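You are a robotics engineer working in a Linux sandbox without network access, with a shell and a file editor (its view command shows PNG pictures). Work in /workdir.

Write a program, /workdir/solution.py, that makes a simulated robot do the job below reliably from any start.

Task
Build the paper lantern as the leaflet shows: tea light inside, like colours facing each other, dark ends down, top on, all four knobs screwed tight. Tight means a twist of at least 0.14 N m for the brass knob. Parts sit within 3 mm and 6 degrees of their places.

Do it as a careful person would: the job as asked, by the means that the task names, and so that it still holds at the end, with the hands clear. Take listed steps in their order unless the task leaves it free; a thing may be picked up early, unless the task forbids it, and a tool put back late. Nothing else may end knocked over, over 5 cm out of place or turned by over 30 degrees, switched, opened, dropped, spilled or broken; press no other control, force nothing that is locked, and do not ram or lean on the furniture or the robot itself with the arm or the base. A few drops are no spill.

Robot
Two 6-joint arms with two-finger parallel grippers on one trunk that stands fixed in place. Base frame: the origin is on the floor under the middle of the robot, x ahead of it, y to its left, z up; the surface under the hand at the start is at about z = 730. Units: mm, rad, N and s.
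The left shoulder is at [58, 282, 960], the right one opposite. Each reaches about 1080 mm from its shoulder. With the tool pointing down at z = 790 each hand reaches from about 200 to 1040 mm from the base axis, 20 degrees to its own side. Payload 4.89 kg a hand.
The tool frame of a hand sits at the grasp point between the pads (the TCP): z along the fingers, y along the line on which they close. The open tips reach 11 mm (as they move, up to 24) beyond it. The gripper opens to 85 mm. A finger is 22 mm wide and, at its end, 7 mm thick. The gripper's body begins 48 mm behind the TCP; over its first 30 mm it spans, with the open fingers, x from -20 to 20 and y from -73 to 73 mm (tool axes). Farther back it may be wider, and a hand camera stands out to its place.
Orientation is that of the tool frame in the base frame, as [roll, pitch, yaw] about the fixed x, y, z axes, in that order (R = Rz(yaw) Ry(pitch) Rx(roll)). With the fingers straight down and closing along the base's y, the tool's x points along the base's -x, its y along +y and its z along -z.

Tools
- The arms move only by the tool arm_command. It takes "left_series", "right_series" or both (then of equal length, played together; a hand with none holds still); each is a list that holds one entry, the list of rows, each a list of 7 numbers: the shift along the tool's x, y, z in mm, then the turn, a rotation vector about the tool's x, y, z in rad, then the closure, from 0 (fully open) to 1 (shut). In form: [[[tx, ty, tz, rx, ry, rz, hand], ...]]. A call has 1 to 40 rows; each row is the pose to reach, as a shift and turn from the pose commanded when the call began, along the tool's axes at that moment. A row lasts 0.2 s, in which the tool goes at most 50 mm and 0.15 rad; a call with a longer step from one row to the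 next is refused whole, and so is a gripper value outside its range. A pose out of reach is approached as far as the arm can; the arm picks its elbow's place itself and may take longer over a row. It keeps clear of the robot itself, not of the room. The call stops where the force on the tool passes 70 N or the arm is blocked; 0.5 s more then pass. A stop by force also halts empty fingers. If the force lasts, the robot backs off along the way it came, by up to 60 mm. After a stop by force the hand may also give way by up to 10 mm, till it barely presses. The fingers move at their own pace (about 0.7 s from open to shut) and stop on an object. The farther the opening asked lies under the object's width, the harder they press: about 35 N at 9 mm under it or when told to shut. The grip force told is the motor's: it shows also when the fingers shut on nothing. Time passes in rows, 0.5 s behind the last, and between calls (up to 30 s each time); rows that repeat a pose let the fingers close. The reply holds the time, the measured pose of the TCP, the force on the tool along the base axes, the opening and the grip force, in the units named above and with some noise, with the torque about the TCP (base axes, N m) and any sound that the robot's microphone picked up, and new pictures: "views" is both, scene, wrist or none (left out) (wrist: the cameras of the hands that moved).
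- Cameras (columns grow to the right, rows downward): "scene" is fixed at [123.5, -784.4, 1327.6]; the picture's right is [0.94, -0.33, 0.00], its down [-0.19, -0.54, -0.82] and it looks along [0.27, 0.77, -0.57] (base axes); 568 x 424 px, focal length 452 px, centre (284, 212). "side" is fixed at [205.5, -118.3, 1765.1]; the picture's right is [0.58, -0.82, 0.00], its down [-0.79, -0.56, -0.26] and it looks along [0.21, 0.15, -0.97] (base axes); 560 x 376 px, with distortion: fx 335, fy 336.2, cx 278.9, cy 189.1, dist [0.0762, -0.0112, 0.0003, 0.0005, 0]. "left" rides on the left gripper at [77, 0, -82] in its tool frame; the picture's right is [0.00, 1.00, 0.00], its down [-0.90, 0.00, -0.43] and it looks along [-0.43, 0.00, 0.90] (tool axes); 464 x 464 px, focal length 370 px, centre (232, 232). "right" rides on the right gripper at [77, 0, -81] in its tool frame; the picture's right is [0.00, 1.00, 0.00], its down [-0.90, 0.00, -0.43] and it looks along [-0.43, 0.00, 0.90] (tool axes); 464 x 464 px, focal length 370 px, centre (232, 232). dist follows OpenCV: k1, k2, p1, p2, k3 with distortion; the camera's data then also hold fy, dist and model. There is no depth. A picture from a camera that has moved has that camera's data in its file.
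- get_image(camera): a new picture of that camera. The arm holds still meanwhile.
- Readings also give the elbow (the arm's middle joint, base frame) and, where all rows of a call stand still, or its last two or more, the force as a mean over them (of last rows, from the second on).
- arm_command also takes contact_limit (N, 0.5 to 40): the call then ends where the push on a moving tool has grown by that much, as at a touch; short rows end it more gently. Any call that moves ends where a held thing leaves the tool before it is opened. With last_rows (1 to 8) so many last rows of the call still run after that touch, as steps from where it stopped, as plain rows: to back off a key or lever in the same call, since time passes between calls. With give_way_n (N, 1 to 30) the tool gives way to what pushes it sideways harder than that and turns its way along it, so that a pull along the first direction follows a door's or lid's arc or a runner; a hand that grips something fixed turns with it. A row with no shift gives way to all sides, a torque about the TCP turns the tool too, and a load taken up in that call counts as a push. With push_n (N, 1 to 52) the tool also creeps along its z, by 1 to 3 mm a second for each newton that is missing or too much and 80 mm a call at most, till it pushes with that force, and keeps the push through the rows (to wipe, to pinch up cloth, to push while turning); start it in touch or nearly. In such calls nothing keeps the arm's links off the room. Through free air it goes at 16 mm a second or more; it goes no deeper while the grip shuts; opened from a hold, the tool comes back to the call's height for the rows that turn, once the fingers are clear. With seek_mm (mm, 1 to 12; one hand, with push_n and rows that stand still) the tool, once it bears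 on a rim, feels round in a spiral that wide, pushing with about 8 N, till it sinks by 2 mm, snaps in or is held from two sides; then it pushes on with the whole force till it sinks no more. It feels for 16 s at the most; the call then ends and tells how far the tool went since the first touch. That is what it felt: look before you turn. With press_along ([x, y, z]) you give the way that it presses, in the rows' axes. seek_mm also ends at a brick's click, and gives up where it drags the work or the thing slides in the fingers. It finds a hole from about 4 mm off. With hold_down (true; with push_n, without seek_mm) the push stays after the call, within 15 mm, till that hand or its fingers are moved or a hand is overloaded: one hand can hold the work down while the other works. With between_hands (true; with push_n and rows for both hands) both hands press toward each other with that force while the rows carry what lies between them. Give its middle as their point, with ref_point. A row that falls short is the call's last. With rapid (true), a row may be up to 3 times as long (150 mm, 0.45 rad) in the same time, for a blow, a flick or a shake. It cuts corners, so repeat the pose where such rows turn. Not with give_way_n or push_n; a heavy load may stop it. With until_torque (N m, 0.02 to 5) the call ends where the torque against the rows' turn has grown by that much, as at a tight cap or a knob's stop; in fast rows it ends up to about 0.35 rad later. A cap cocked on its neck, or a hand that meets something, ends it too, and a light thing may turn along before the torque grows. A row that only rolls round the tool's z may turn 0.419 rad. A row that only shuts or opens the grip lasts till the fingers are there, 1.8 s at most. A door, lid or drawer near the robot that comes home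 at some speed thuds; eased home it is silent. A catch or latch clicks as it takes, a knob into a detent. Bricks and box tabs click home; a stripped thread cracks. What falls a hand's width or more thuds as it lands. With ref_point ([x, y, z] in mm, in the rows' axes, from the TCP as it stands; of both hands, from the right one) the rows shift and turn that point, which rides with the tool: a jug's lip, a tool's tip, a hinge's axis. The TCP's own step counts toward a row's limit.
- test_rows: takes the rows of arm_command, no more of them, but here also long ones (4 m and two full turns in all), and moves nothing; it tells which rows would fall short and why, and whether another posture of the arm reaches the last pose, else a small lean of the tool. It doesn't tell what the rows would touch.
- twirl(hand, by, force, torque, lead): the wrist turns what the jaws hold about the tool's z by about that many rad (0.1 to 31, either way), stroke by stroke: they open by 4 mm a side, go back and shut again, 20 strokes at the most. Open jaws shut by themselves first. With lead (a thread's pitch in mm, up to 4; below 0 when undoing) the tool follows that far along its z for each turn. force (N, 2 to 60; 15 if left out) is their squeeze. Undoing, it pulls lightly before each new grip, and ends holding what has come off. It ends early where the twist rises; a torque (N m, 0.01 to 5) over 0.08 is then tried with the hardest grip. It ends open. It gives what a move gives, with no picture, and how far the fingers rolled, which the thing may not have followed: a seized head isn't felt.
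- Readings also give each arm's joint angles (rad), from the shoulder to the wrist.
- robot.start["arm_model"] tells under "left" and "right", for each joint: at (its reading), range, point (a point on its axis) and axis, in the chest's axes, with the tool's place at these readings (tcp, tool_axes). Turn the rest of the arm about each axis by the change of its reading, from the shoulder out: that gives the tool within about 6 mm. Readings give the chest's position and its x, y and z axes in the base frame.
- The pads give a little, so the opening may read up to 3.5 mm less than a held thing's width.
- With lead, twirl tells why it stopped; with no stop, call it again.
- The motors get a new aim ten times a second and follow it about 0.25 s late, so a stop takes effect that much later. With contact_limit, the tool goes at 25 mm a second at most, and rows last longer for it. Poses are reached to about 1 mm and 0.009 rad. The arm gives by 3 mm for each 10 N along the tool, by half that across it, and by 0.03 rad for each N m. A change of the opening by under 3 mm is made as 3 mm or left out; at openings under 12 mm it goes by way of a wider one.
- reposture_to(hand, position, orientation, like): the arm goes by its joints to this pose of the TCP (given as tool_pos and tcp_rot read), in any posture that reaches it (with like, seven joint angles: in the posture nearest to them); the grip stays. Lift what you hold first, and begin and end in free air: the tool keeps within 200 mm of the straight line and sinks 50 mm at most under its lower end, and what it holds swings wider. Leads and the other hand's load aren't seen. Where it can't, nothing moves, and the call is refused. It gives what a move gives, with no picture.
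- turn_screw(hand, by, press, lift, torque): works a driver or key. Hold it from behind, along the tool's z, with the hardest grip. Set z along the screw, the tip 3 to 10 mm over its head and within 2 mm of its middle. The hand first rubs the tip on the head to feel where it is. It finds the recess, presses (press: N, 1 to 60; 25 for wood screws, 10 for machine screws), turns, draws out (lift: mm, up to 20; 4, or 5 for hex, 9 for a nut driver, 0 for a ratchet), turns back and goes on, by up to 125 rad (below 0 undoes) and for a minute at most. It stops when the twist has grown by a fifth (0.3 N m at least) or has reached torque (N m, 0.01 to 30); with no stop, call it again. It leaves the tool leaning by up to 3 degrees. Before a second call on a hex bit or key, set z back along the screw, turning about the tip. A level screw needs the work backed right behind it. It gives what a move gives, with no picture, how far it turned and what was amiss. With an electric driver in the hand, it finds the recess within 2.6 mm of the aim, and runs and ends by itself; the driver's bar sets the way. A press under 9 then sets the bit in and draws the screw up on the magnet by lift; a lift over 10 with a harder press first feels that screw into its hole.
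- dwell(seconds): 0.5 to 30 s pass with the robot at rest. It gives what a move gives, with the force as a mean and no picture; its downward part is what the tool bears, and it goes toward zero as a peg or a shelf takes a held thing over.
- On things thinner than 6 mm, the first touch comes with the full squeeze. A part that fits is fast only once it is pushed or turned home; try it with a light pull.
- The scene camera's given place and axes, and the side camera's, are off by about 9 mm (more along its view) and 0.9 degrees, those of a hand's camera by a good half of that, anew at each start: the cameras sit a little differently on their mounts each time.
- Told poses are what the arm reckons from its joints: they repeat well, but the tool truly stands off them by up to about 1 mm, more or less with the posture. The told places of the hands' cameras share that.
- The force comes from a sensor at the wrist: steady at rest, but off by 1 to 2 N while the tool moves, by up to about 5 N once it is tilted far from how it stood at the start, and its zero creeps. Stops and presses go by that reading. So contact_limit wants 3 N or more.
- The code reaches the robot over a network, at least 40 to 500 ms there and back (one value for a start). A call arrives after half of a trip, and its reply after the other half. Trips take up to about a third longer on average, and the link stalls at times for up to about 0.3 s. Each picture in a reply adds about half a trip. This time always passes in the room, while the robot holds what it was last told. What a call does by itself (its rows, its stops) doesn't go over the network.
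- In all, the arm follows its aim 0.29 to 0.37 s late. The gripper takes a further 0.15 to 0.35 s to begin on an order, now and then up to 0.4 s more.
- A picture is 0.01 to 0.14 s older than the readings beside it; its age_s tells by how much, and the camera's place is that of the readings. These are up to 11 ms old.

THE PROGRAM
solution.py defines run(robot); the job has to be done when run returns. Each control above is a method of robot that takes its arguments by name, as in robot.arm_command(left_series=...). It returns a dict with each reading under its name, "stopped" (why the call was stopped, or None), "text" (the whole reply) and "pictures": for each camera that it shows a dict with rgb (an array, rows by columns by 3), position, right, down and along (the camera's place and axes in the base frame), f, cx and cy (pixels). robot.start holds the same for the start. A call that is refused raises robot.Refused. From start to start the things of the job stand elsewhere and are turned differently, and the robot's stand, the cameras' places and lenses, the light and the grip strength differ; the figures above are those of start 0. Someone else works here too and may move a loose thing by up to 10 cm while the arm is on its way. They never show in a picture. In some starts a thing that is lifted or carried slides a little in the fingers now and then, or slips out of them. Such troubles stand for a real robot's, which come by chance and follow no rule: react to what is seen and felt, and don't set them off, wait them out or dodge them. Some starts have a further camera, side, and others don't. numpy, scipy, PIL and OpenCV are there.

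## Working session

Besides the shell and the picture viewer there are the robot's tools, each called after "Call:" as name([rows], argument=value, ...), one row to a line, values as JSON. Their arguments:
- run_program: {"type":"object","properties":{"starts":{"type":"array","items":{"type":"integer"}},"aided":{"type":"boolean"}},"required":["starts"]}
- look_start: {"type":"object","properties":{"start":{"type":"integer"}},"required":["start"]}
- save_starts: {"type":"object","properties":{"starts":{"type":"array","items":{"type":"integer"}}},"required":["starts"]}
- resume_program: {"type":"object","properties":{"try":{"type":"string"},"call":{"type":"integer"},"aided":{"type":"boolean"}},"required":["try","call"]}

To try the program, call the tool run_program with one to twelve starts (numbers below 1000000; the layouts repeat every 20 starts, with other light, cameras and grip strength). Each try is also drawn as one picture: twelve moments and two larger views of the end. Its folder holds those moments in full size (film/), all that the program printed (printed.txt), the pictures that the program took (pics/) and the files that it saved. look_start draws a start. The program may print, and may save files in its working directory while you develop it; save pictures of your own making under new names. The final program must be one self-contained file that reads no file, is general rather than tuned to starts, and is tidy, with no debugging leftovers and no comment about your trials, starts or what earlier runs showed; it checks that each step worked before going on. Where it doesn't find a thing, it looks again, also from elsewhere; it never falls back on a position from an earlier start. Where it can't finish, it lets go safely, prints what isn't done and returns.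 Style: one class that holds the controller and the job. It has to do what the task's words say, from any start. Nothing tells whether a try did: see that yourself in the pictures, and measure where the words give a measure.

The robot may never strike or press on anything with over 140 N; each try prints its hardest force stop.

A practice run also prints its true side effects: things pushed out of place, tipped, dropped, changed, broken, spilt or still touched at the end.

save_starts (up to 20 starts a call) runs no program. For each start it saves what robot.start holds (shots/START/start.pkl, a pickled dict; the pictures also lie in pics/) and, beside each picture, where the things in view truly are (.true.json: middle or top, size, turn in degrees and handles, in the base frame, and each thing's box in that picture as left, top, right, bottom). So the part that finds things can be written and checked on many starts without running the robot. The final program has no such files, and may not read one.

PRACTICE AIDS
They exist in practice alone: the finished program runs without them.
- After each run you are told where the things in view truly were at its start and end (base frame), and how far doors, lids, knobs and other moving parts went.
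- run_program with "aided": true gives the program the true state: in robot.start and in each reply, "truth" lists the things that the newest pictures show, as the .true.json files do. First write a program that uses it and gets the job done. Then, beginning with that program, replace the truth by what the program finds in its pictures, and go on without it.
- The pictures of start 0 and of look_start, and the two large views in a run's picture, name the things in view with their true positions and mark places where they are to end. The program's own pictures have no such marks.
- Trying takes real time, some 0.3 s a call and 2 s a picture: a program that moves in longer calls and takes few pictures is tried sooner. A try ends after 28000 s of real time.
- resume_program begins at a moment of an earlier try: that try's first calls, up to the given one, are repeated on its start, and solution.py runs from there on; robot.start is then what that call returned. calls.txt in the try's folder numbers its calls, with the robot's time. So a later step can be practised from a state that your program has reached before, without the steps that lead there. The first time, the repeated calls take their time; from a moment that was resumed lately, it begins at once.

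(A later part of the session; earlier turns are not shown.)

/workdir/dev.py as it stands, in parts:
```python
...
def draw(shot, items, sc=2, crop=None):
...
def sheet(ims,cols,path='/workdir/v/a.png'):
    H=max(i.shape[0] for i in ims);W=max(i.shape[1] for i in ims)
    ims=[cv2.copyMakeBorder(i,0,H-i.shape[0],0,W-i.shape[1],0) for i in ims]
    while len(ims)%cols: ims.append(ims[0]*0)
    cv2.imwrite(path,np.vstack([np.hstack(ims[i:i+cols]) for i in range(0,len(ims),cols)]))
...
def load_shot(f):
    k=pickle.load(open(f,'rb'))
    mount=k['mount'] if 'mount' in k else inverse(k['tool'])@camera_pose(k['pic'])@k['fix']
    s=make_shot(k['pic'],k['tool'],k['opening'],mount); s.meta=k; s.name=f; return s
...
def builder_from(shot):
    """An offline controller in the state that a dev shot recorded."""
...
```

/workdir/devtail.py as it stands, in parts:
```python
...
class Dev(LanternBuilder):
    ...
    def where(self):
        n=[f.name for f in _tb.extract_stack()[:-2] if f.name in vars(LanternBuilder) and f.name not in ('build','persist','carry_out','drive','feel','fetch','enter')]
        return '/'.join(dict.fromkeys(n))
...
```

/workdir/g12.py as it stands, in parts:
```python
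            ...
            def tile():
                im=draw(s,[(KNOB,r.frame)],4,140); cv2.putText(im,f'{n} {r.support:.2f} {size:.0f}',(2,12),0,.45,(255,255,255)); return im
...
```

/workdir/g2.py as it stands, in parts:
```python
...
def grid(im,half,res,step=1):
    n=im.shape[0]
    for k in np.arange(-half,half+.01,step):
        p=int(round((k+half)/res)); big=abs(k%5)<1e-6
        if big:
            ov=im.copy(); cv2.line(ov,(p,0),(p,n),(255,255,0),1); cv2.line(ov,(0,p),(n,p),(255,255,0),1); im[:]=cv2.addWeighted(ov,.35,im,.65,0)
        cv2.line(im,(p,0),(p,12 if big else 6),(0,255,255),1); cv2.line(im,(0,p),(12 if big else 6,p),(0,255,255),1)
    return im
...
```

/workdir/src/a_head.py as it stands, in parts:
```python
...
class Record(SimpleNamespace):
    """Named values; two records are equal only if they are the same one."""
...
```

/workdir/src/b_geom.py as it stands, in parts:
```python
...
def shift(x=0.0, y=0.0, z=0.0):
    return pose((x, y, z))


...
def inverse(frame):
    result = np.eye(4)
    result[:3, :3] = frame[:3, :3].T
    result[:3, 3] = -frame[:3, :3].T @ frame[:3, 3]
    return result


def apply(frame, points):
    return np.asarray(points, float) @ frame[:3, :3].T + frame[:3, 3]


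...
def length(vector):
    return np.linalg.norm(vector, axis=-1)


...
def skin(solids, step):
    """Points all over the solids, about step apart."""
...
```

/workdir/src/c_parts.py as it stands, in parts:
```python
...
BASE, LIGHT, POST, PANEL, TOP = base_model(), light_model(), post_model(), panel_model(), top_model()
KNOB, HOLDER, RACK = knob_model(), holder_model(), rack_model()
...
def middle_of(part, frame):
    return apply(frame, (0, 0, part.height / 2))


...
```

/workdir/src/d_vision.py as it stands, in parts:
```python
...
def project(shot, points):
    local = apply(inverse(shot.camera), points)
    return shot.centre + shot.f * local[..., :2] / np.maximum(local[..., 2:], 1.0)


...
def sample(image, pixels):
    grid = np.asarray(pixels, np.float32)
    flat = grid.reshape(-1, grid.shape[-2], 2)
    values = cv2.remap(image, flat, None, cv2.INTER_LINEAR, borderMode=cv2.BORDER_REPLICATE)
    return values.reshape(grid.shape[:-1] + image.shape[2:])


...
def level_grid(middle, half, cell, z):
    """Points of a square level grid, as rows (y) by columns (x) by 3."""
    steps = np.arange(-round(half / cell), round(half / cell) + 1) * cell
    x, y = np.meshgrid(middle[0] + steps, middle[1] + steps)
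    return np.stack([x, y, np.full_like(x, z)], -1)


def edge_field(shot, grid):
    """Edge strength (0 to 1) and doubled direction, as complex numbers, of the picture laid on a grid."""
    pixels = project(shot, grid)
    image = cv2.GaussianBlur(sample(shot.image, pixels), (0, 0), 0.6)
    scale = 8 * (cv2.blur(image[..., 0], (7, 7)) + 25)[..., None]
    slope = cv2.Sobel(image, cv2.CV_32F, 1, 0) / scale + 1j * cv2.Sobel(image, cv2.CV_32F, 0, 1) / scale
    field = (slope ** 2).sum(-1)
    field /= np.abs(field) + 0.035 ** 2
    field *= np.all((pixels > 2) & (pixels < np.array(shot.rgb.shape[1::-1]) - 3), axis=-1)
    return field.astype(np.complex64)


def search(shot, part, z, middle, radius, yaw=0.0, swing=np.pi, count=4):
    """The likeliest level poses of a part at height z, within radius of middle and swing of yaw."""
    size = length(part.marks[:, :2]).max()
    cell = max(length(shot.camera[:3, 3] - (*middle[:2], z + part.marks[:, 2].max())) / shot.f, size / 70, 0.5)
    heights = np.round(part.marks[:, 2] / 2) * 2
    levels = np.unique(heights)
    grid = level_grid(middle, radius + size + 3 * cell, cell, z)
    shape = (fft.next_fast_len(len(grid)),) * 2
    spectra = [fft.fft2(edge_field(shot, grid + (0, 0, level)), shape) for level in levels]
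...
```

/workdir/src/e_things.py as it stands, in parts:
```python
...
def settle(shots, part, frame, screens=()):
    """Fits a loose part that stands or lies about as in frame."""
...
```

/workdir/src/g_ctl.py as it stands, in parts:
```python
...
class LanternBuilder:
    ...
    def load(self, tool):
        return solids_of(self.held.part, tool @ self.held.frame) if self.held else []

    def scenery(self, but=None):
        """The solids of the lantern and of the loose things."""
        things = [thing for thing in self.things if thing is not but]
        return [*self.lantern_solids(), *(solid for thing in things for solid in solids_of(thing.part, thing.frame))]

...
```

View /workdir/v/a.png

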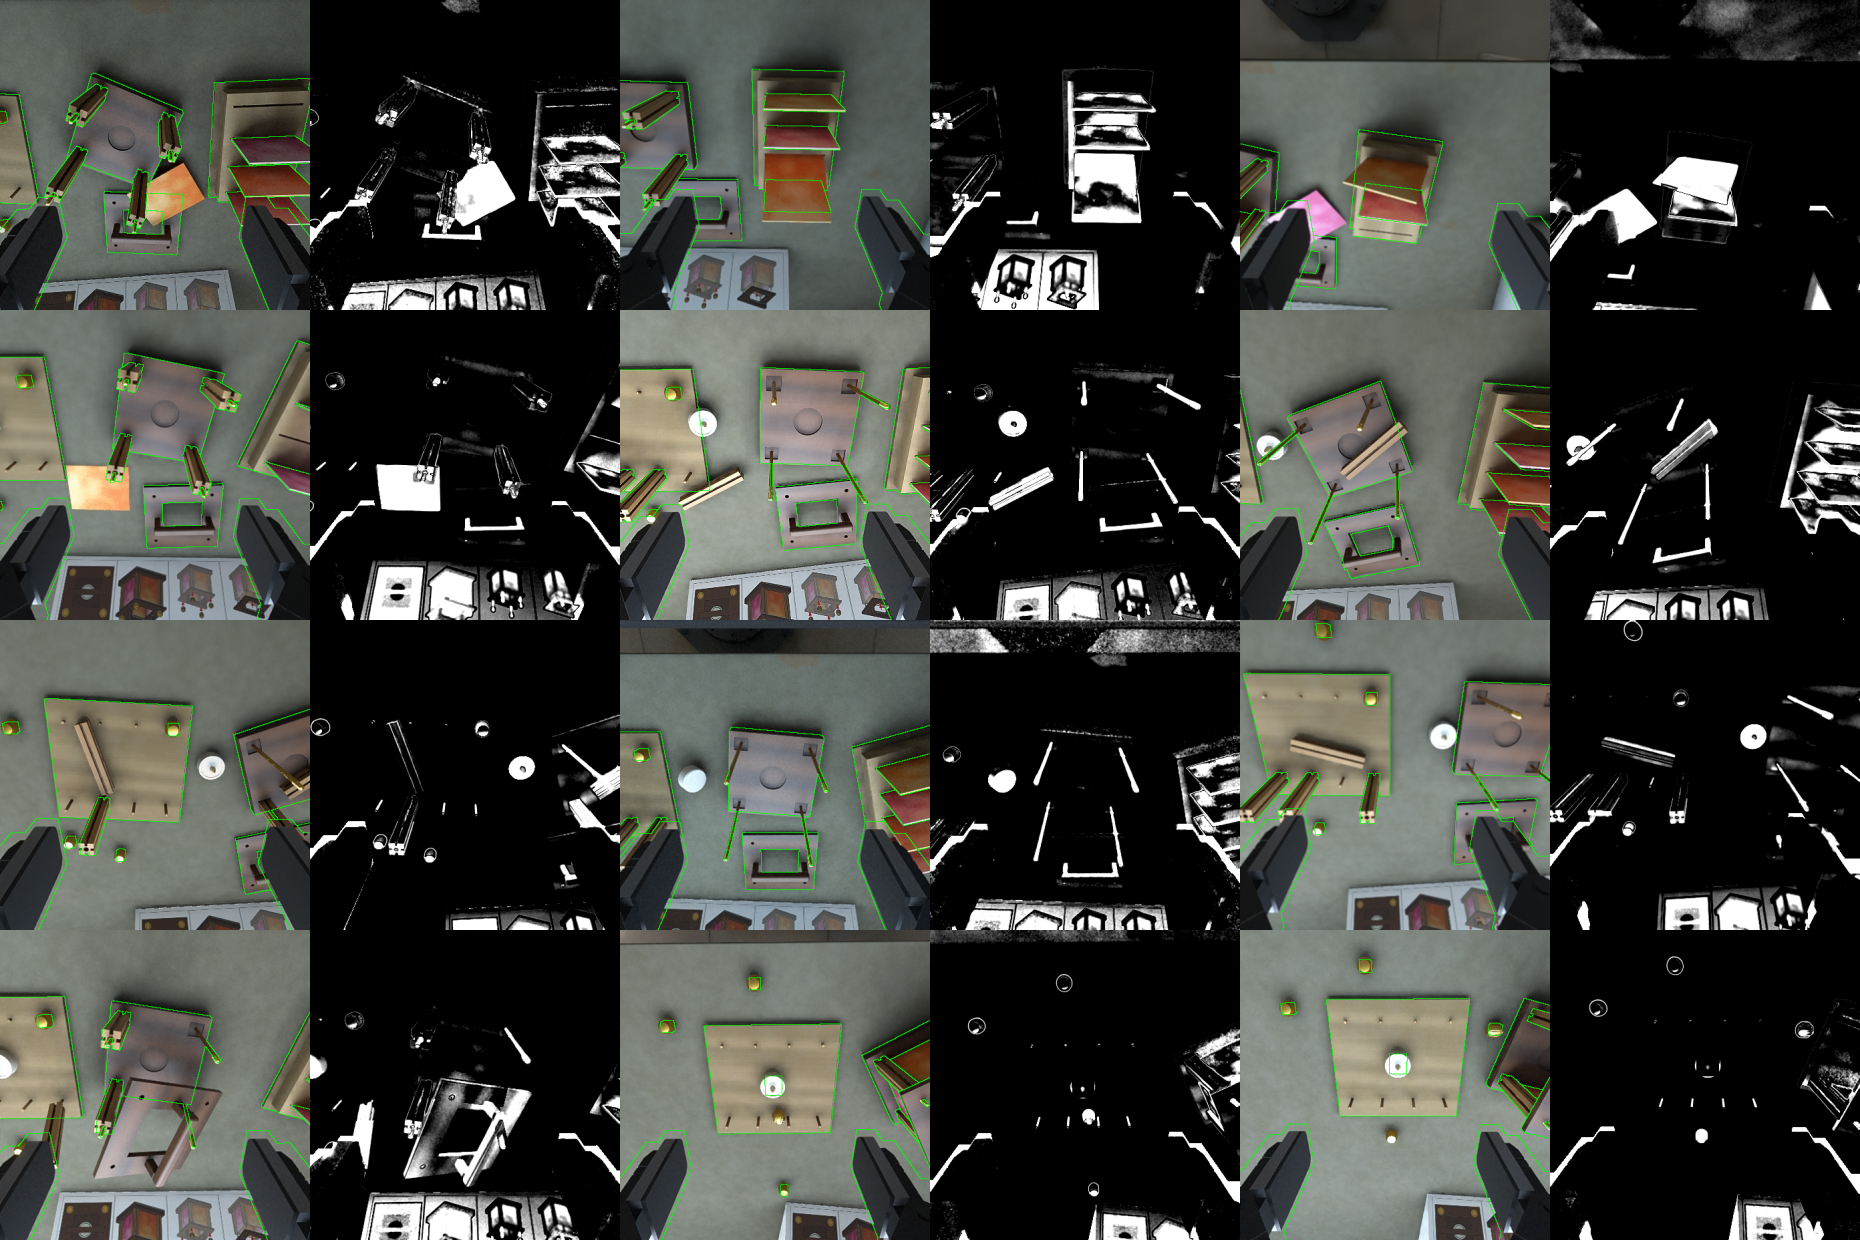

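```bash
cd /workdir && cat > src/f_hunt.py <<'E'


# ------------------------------------------------------------------------ finding a fallen part

def render(shot, table, boxes):
    """For each pixel, the depth of what is known to be there, its number (0 for the table, then the
    boxes) and the axis of the face that shows."""
    eye = shot.camera[:3, 3]
    pixels = np.stack(np.indices(shot.rgb.shape[:2])[::-1], -1)
    rays = np.dstack([(pixels - shot.centre) / shot.f, np.ones(pixels.shape[:2])]) @ shot.camera[:3, :3].T
    depth = (table - eye[2]) / np.minimum(rays[..., 2], -1e-3)
    number, face = np.zeros((2, *depth.shape), np.float32)
    for k, (frame, bounds) in enumerate(boxes, 1):
        corners = project(shot, apply(frame, list(product(*bounds.T))))[:, ::-1].clip(0, depth.shape).astype(int)
        area = tuple(slice(low, high + 1) for low, high in zip(corners.min(0), corners.max(0)))
        ends = (bounds - apply(inverse(frame), eye))[:, None, None] / (rays[area] @ frame[:3, :3] + 1e-9)
        enter, leave = ends.min(0).max(-1), ends.max(0).min(-1)
        hit = (enter < leave) & (leave > 0) & (enter < depth[area])
        depth[area][hit], number[area][hit], face[area][hit] = enter[hit], k, ends.min(0).argmax(-1)[hit]
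    return depth, number, face


def grown(mask, radius):
    return cv2.dilate(mask.astype(np.uint8), np.ones((2 * radius + 1,) * 2)) > 0


def evidence(shot, table, solids):
    """What a picture shows besides the known solids: its other edges, as in edge_field, and how strange
    each pixel of a plain surface looks, from -1 to 1."""
    boxes = [(frame, bounds) for frame, blocks in [*shot.screens, *solids] for bounds in blocks]
    depth, number, face = render(shot, table, boxes)
    seams = grown(cv2.morphologyEx(3 * number + face, cv2.MORPH_GRADIENT, np.ones((2, 2))) > 0, 2)
    edges = edge_directions(shot.image, 0.05) * ~seams
    light = shot.image[..., 0] + 15
    hue = shot.image[..., 1:] / light[..., None]
    grain = (cv2.GaussianBlur(np.abs(edges), (0, 0), 2) - 0.2) / 0.2
    strange = np.zeros(light.shape, np.float32)
    for k in np.unique(number).astype(int):
        own = (number == k) & ~seams
        if own.any() and (k == 0 or np.ptp(boxes[k - 1][1], axis=0)[:2].min() > 30):
            usual = np.median(hue[own & (hue[..., 0] <= np.median(hue[own][:, 0]))], axis=0)
            signs = [(length(hue[own] - usual) - 0.12) / 0.15, (light[own] / np.percentile(light[own], 80) - 1.15) / 0.2]
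            strange[own] = 2 * np.max([*signs, grain[own]], axis=0).clip(0, 1) - 1
    return Record(shot=shot, depth=depth, edges=edges, strange=strange)


def facets(part, step):
    """Points on the faces of a part's blocks, and their outward normals, as long as the area that each stands for."""
    rows = []
    for (low, high), axis, side in product(part.solids[0][1], range(3), (0, 1)):
        counts = np.where(np.arange(3) == axis, 1, np.ceil((high - low) / step)).astype(int)
        shares = (np.indices(counts).reshape(3, -1).T + 0.5) / counts
        shares[:, axis] = side
        normal = np.eye(3)[axis] * (2 * side - 1) * np.prod((high - low) / counts) / (high - low)[axis]
        rows.append(np.hstack([low + shares * (high - low), np.tile(normal, (len(shares), 1))]))
    return np.vstack(rows)
E
python3 - <<'E'
import re
p='/workdir/src/d_vision.py'; s=open(p).read()
old=s[s.index('def edge_field('):s.index('def search(')]
new='''def edge_directions(image, faint):
    """Edge strength (0 to 1) and doubled direction of the slope, as complex numbers."""
    scale = 8 * (cv2.blur(image[..., 0], (7, 7)) + 25)[..., None]
    slope = cv2.Sobel(image, cv2.CV_32F, 1, 0) / scale + 1j * cv2.Sobel(image, cv2.CV_32F, 0, 1) / scale
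    field = (slope ** 2).sum(-1)
    return (field / (np.abs(field) + faint ** 2)).astype(np.complex64)


def edge_field(shot, grid):
    """The edge directions of the picture laid on a grid."""
    pixels = project(shot, grid)
    inside = np.all((pixels > 2) & (pixels < np.array(shot.rgb.shape[1::-1]) - 3), axis=-1)
    return edge_directions(cv2.GaussianBlur(sample(shot.image, pixels), (0, 0), 0.6), 0.035) * inside


'''
open(p,'w').write(s.replace(old,new))
E
cat > h7.py <<'E'
from dev import *
cs=pickle.load(open('cases.pkl','rb'))
if __name__=='__main__':
    ims=[]
    for i in map(int,sys.argv[1:]):
        s=load_shot(cs[i][1][0]); b=builder_from(s); t=time.time()
        e=evidence(s,b.arm.table,b.scenery())
        im=cv2.cvtColor((e.strange*90+110).astype(np.uint8),cv2.COLOR_GRAY2BGR); im[...,2]=np.maximum(im[...,2],255*np.abs(e.edges))
        ims+=[cv2.resize(im,(310,310),interpolation=cv2.INTER_AREA)]
    print(time.time()-t); sheet(ims,6)
E
python3 h7.py 0 6 9 15 38 48 51 57 68 46 28 12
```

```text
0.08674764633178711
```

View /workdir/v/a.png

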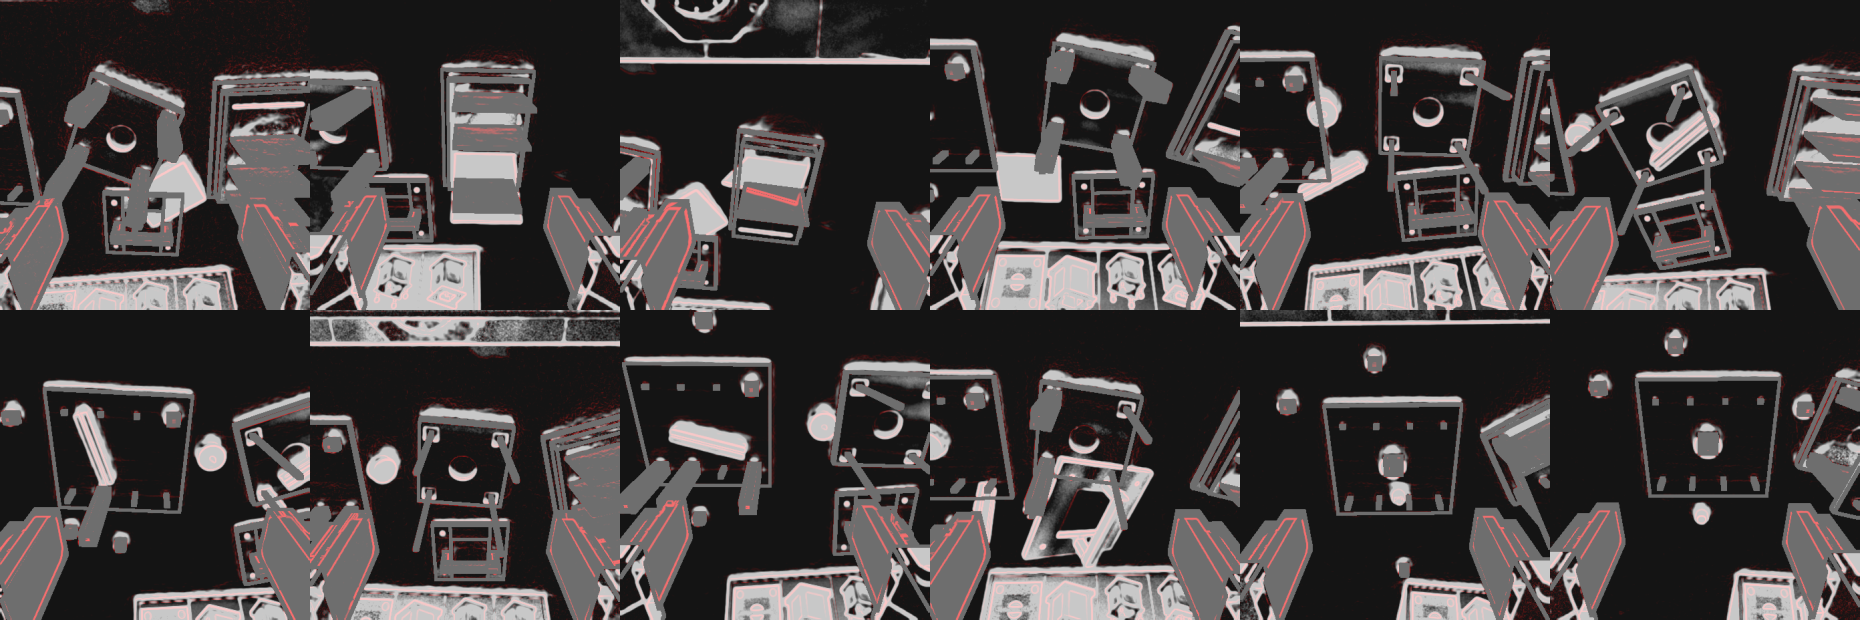

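```bash
cd /workdir && cat >> src/f_hunt.py <<'E'


def likelihood(views, part, frames, blur):
    """How well each of many poses of a part explains the evidence."""
    faces = facets(part, np.sqrt(length(facets(part, 200)[:, 3:]).sum() / 90))
    lines = part.edges[::len(part.edges) // 70 + 1]
    rows = np.vstack([faces, lines]).astype(np.float32)
    total, split = 0, len(faces)
    for view in views:
        local = (inverse(view.shot.camera) @ frames).astype(np.float32)
        x, y, z = np.moveaxis(local[:, :3, :3] @ rows[:, :3].T + local[:, :3, 3:], 1, 0)
        dx, dy, dz = np.moveaxis(local[:, :3, :3] @ rows[:, 3:].T, 1, 0)
        x, y = x / z, y / z
        maps = cv2.GaussianBlur(np.dstack([view.strange, view.edges.real, view.edges.imag]), (0, 0), blur)
        values = cv2.remap(np.dstack([maps, view.depth.astype(np.float32)]), view.shot.f * x + np.float32(view.shot.centre[0]),
                           view.shot.f * y + np.float32(view.shot.centre[1]), cv2.INTER_NEAREST)
        seen = z < values[..., 3] + 3
        facing = np.maximum(-(dx * x + dy * y + dz), 0) / length(faces[:, 3:]).sum()
        total += 4 * np.sum((seen * facing * values[..., 0])[:, :split], axis=1)
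        u, v = dx - x * dz, dy - y * dz
        along = (values[..., 1] * (v * v - u * u) - values[..., 2] * 2 * u * v) / (u * u + v * v + 1e-3)
        total += np.hypot(1, blur / 1.5) * np.mean((seen * along)[:, split:], axis=1)
    return total / len(views)


def likely_poses(views, part, table, near, radius):
    """Poses in which a part may lie within radius of a place: a swarm of poses climbs the likelihood."""
    random = np.random.default_rng(0)
    grid = np.vstack([level_grid(near, radius, 8, table + z).reshape(-1, 3) for z in range(4, 190, 8)])
    odds = np.zeros(len(grid))
    for view in views:
        maps = np.dstack([cv2.blur(view.strange, (9, 9)), view.depth.astype(np.float32)])
        strange, depth = cv2.remap(maps, np.float32(project(view.shot, grid.reshape(24, -1, 3))), None, cv2.INTER_NEAREST).reshape(-1, 2).T
        odds += strange * (apply(inverse(view.shot.camera), grid)[:, 2] < depth + 3)
    odds = np.exp(8 * odds / len(views))
    corners = skin(part.solids, 200) - (0, 0, part.height / 2)
    size = length(corners).max()
    turns, middles = Rotation.random(8000, random), random.choice(grid, 8000, p=odds / odds.sum())
    middles += random.normal(0, size / 8, middles.shape)

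    def frames_of(turns, middles):
        frames = np.tile(np.eye(4), (len(middles), 1, 1))
        frames[:, :3, :3], frames[:, :3, 3] = turns.as_matrix(), middles
        frames[:, 2, 3] = np.maximum(middles[:, 2], table - np.min(frames[:, 2, :3] @ corners.T, axis=1))
        return frames

    foot = shift(z=-part.height / 2)
    frames = frames_of(turns, middles)
    for blur, count in ((6, 1200), (4, 500), (2.5, 200), (1.2, 80)):
        scores = likelihood(views, part, frames @ foot, blur)
        best = np.argsort(-scores)
        cells = np.round(np.hstack([frames[best, :3, 3] / 12, np.abs(frames[best, :3, 2]) * 3]))
        best = best[np.sort(np.unique(cells, axis=0, return_index=True)[1])[:count]]
        frames, scores = frames[best], scores[best]
        for _ in range(12 if blur > 3 else 25):
            steps = random.normal(0, 1.3 * blur, (len(frames), 6)) * (random.random((len(frames), 6)) < 0.6)
            tried = frames_of(Rotation.from_matrix(frames[:, :3, :3]) * Rotation.from_rotvec(steps[:, 3:] * part.agility), frames[:, :3, 3] + steps[:, :3])
            rated = likelihood(views, part, tried @ foot, blur)
            frames[rated > scores], scores = tried[rated > scores], np.maximum(rated, scores)
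    order = np.argsort(-scores)
    return frames[order] @ foot, scores[order]
E
cat > h8.py <<'E'
from dev import *
from multiprocessing import Pool
cs=pickle.load(open('cases.pkl','rb'))
P={p.name:p for p in (LIGHT,POST,PANEL,TOP,KNOB)}
for p in P.values():
    c=skin(p.solids,200)-(0,0,p.height/2); p.agility=np.array([1/np.max(np.hypot(*np.delete(c,k,1).T)) for k in range(3)])
def one(i):
    cv2.setNumThreads(1)
    name,fs=cs[i]; shots=[load_shot(f) for f in fs]; b=builder_from(shots[0]); part=P[name]; t=time.time()
    views=[evidence(s,b.arm.table,b.scenery()) for s in shots]
    fr,sc=likely_poses(views,part,b.arm.table,b.lost,200)
    truth=[x for s in shots for x in s.meta['truth'] or [] if name in x['name'] and 'holder' not in x['name']]
    m=middle_of(part,fr[0]); tr=min(truth,key=lambda x:length(np.array(x['centre'])-m)) if truth else None
    r=settle(shots,part,fr[0],b.scenery())
    txt=f"{i} {name} sc {sc[0]:.2f} sup {r.support:.2f} err {length(middle_of(part,r.frame)-tr['centre']) if tr else -1:.0f} tilt {np.degrees(np.arccos(r.frame[2,2])):.0f}/{tr and tr['tilt']} {time.time()-t:.0f}s"
    im=cv2.resize(draw(shots[0],[(part,r.frame,b.scenery())],1,260),(260,260)); cv2.putText(im,str(i),(5,15),0,0.5,(255,255,255),1)
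    return txt,im
if __name__=='__main__':
    idx=[i for i,c in enumerate(cs) if c[0] in sys.argv[1].split(',')]
    res=Pool(8).map(one,idx)
    print('\n'.join(r[0] for r in res)); sheet([r[1] for r in res],7)
E
nproc; OMP_NUM_THREADS=1 python3 h8.py panel
```

```text
2
0 panel sc 1.48 sup 0.86 err 1 tilt 97/83 16s
1 panel sc 1.12 sup 0.84 err 2 tilt 159/21 15s
2 panel sc 1.76 sup 0.79 err 1 tilt 112/112 15s
6 panel sc 1.28 sup 0.64 err 245 tilt 152/2 15s
7 panel sc 2.58 sup 0.86 err 1 tilt 90/90 15s
8 panel sc 2.11 sup 0.79 err 1 tilt 97/83 15s
9 panel sc 1.79 sup 0.84 err 1 tilt 96/83 15s
10 panel sc 2.19 sup 0.75 err 1 tilt 100/81 15s
15 panel sc 2.22 sup 0.92 err 1 tilt 90/90 16s
16 panel sc 1.11 sup 0.93 err 1 tilt 11/11 16s
20 panel sc 1.40 sup 0.91 err 1 tilt 151/29 15s
21 panel sc 1.83 sup 0.92 err 2 tilt 117/63 15s
22 panel sc 2.32 sup 0.92 err 2 tilt 90/90 16s
24 panel sc 1.10 sup 0.58 err 220 tilt 148/2 16s
25 panel sc 2.55 sup 0.94 err 1 tilt 102/102 16s
26 panel sc 1.09 sup 0.32 err 184 tilt 106/0 16s
27 panel sc 1.60 sup 0.90 err 1 tilt 55/55 7s
31 panel sc 1.37 sup 0.77 err 0 tilt 57/58 7s
32 panel sc 1.35 sup 0.47 err 21 tilt 94/55 7s
33 panel sc 1.25 sup 0.49 err 17 tilt 87/55 6s
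```

```bash
cd /workdir && sed -i 's/Pool(8)/Pool(2)/' h8.py && OMP_NUM_THREADS=1 python3 h8.py "post,tea light,top"
```

```text
3 top sc 0.85 sup 0.30 err 217 tilt 26/0 4s
23 post sc 1.00 sup 0.37 err 286 tilt 33/0 3s
34 tea light sc 1.97 sup 0.99 err 9 tilt 3/0 3s
35 post sc 1.31 sup 0.29 err 222 tilt 85/0 3s
36 top sc 0.96 sup 0.27 err 211 tilt 40/0 3s
37 tea light sc 1.20 sup 0.86 err 9 tilt 156/21 3s
38 post sc 1.50 sup 0.88 err 2 tilt 97/83 3s
39 post sc 1.45 sup 0.55 err 4 tilt 98/83 3s
40 post sc 1.64 sup 0.88 err 1 tilt 97/83 3s
41 post sc 1.61 sup 0.88 err 1 tilt 90/90 3s
42 top sc 0.67 sup 0.27 err 7 tilt 8/0 3s
43 tea light sc 1.93 sup 0.99 err 9 tilt 3/0 2s
44 post sc 1.23 sup 0.35 err 228 tilt 89/0 3s
45 post sc 1.10 sup 0.92 err 1 tilt 14/15 3s
46 top sc 0.74 sup 0.28 err 188 tilt 89/27 3s
47 tea light sc 1.73 sup 0.99 err 10 tilt 3/0 3s
48 post sc 1.39 sup 0.90 err 1 tilt 90/90 3s
49 post sc 1.47 sup 0.84 err 1 tilt 90/90 3s
50 post sc 0.89 sup 0.70 err 2 tilt 2/0 3s
51 post sc 1.46 sup 0.88 err 1 tilt 90/90 3s
52 top sc 0.81 sup 0.59 err 123 tilt 72/0 3s
53 tea light sc 1.99 sup 1.00 err 9 tilt 2/0 3s
54 post sc 1.19 sup 0.50 err 1 tilt 90/95 4s
55 post sc 1.38 sup 0.57 err 3 tilt 85/95 3s
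56 top sc 0.74 sup 0.61 err 143 tilt 70/0 3s
57 tea light sc 1.73 sup 0.88 err 8 tilt 45/135 3s
58 post sc 1.12 sup 0.89 err 0 tilt 180/0 3s
59 post sc 1.13 sup 0.96 err 1 tilt 180/0 3s
60 post sc 1.28 sup 0.78 err 1 tilt 1/0 3s
61 top sc 0.78 sup 0.54 err 22 tilt 140/148 3s
62 tea light sc 1.22 sup 0.96 err 9 tilt 42/135 3s
63 post sc 1.32 sup 0.85 err 0 tilt 85/95 3s
64 post sc 1.36 sup 0.84 err 0 tilt 95/95 3s
65 top sc 0.73 sup 0.18 err 170 tilt 84/0 4s
66 tea light sc 1.79 sup 0.98 err 8 tilt 4/0 3s
67 post sc 0.93 sup 0.95 err 1 tilt 180/0 3s
68 post sc 1.68 sup 0.80 err 1 tilt 90/90 3s
69 post sc 1.41 sup 0.37 err 13 tilt 88/85 3s
70 top sc 0.53 sup 0.30 err 222 tilt 52/0 3s
```

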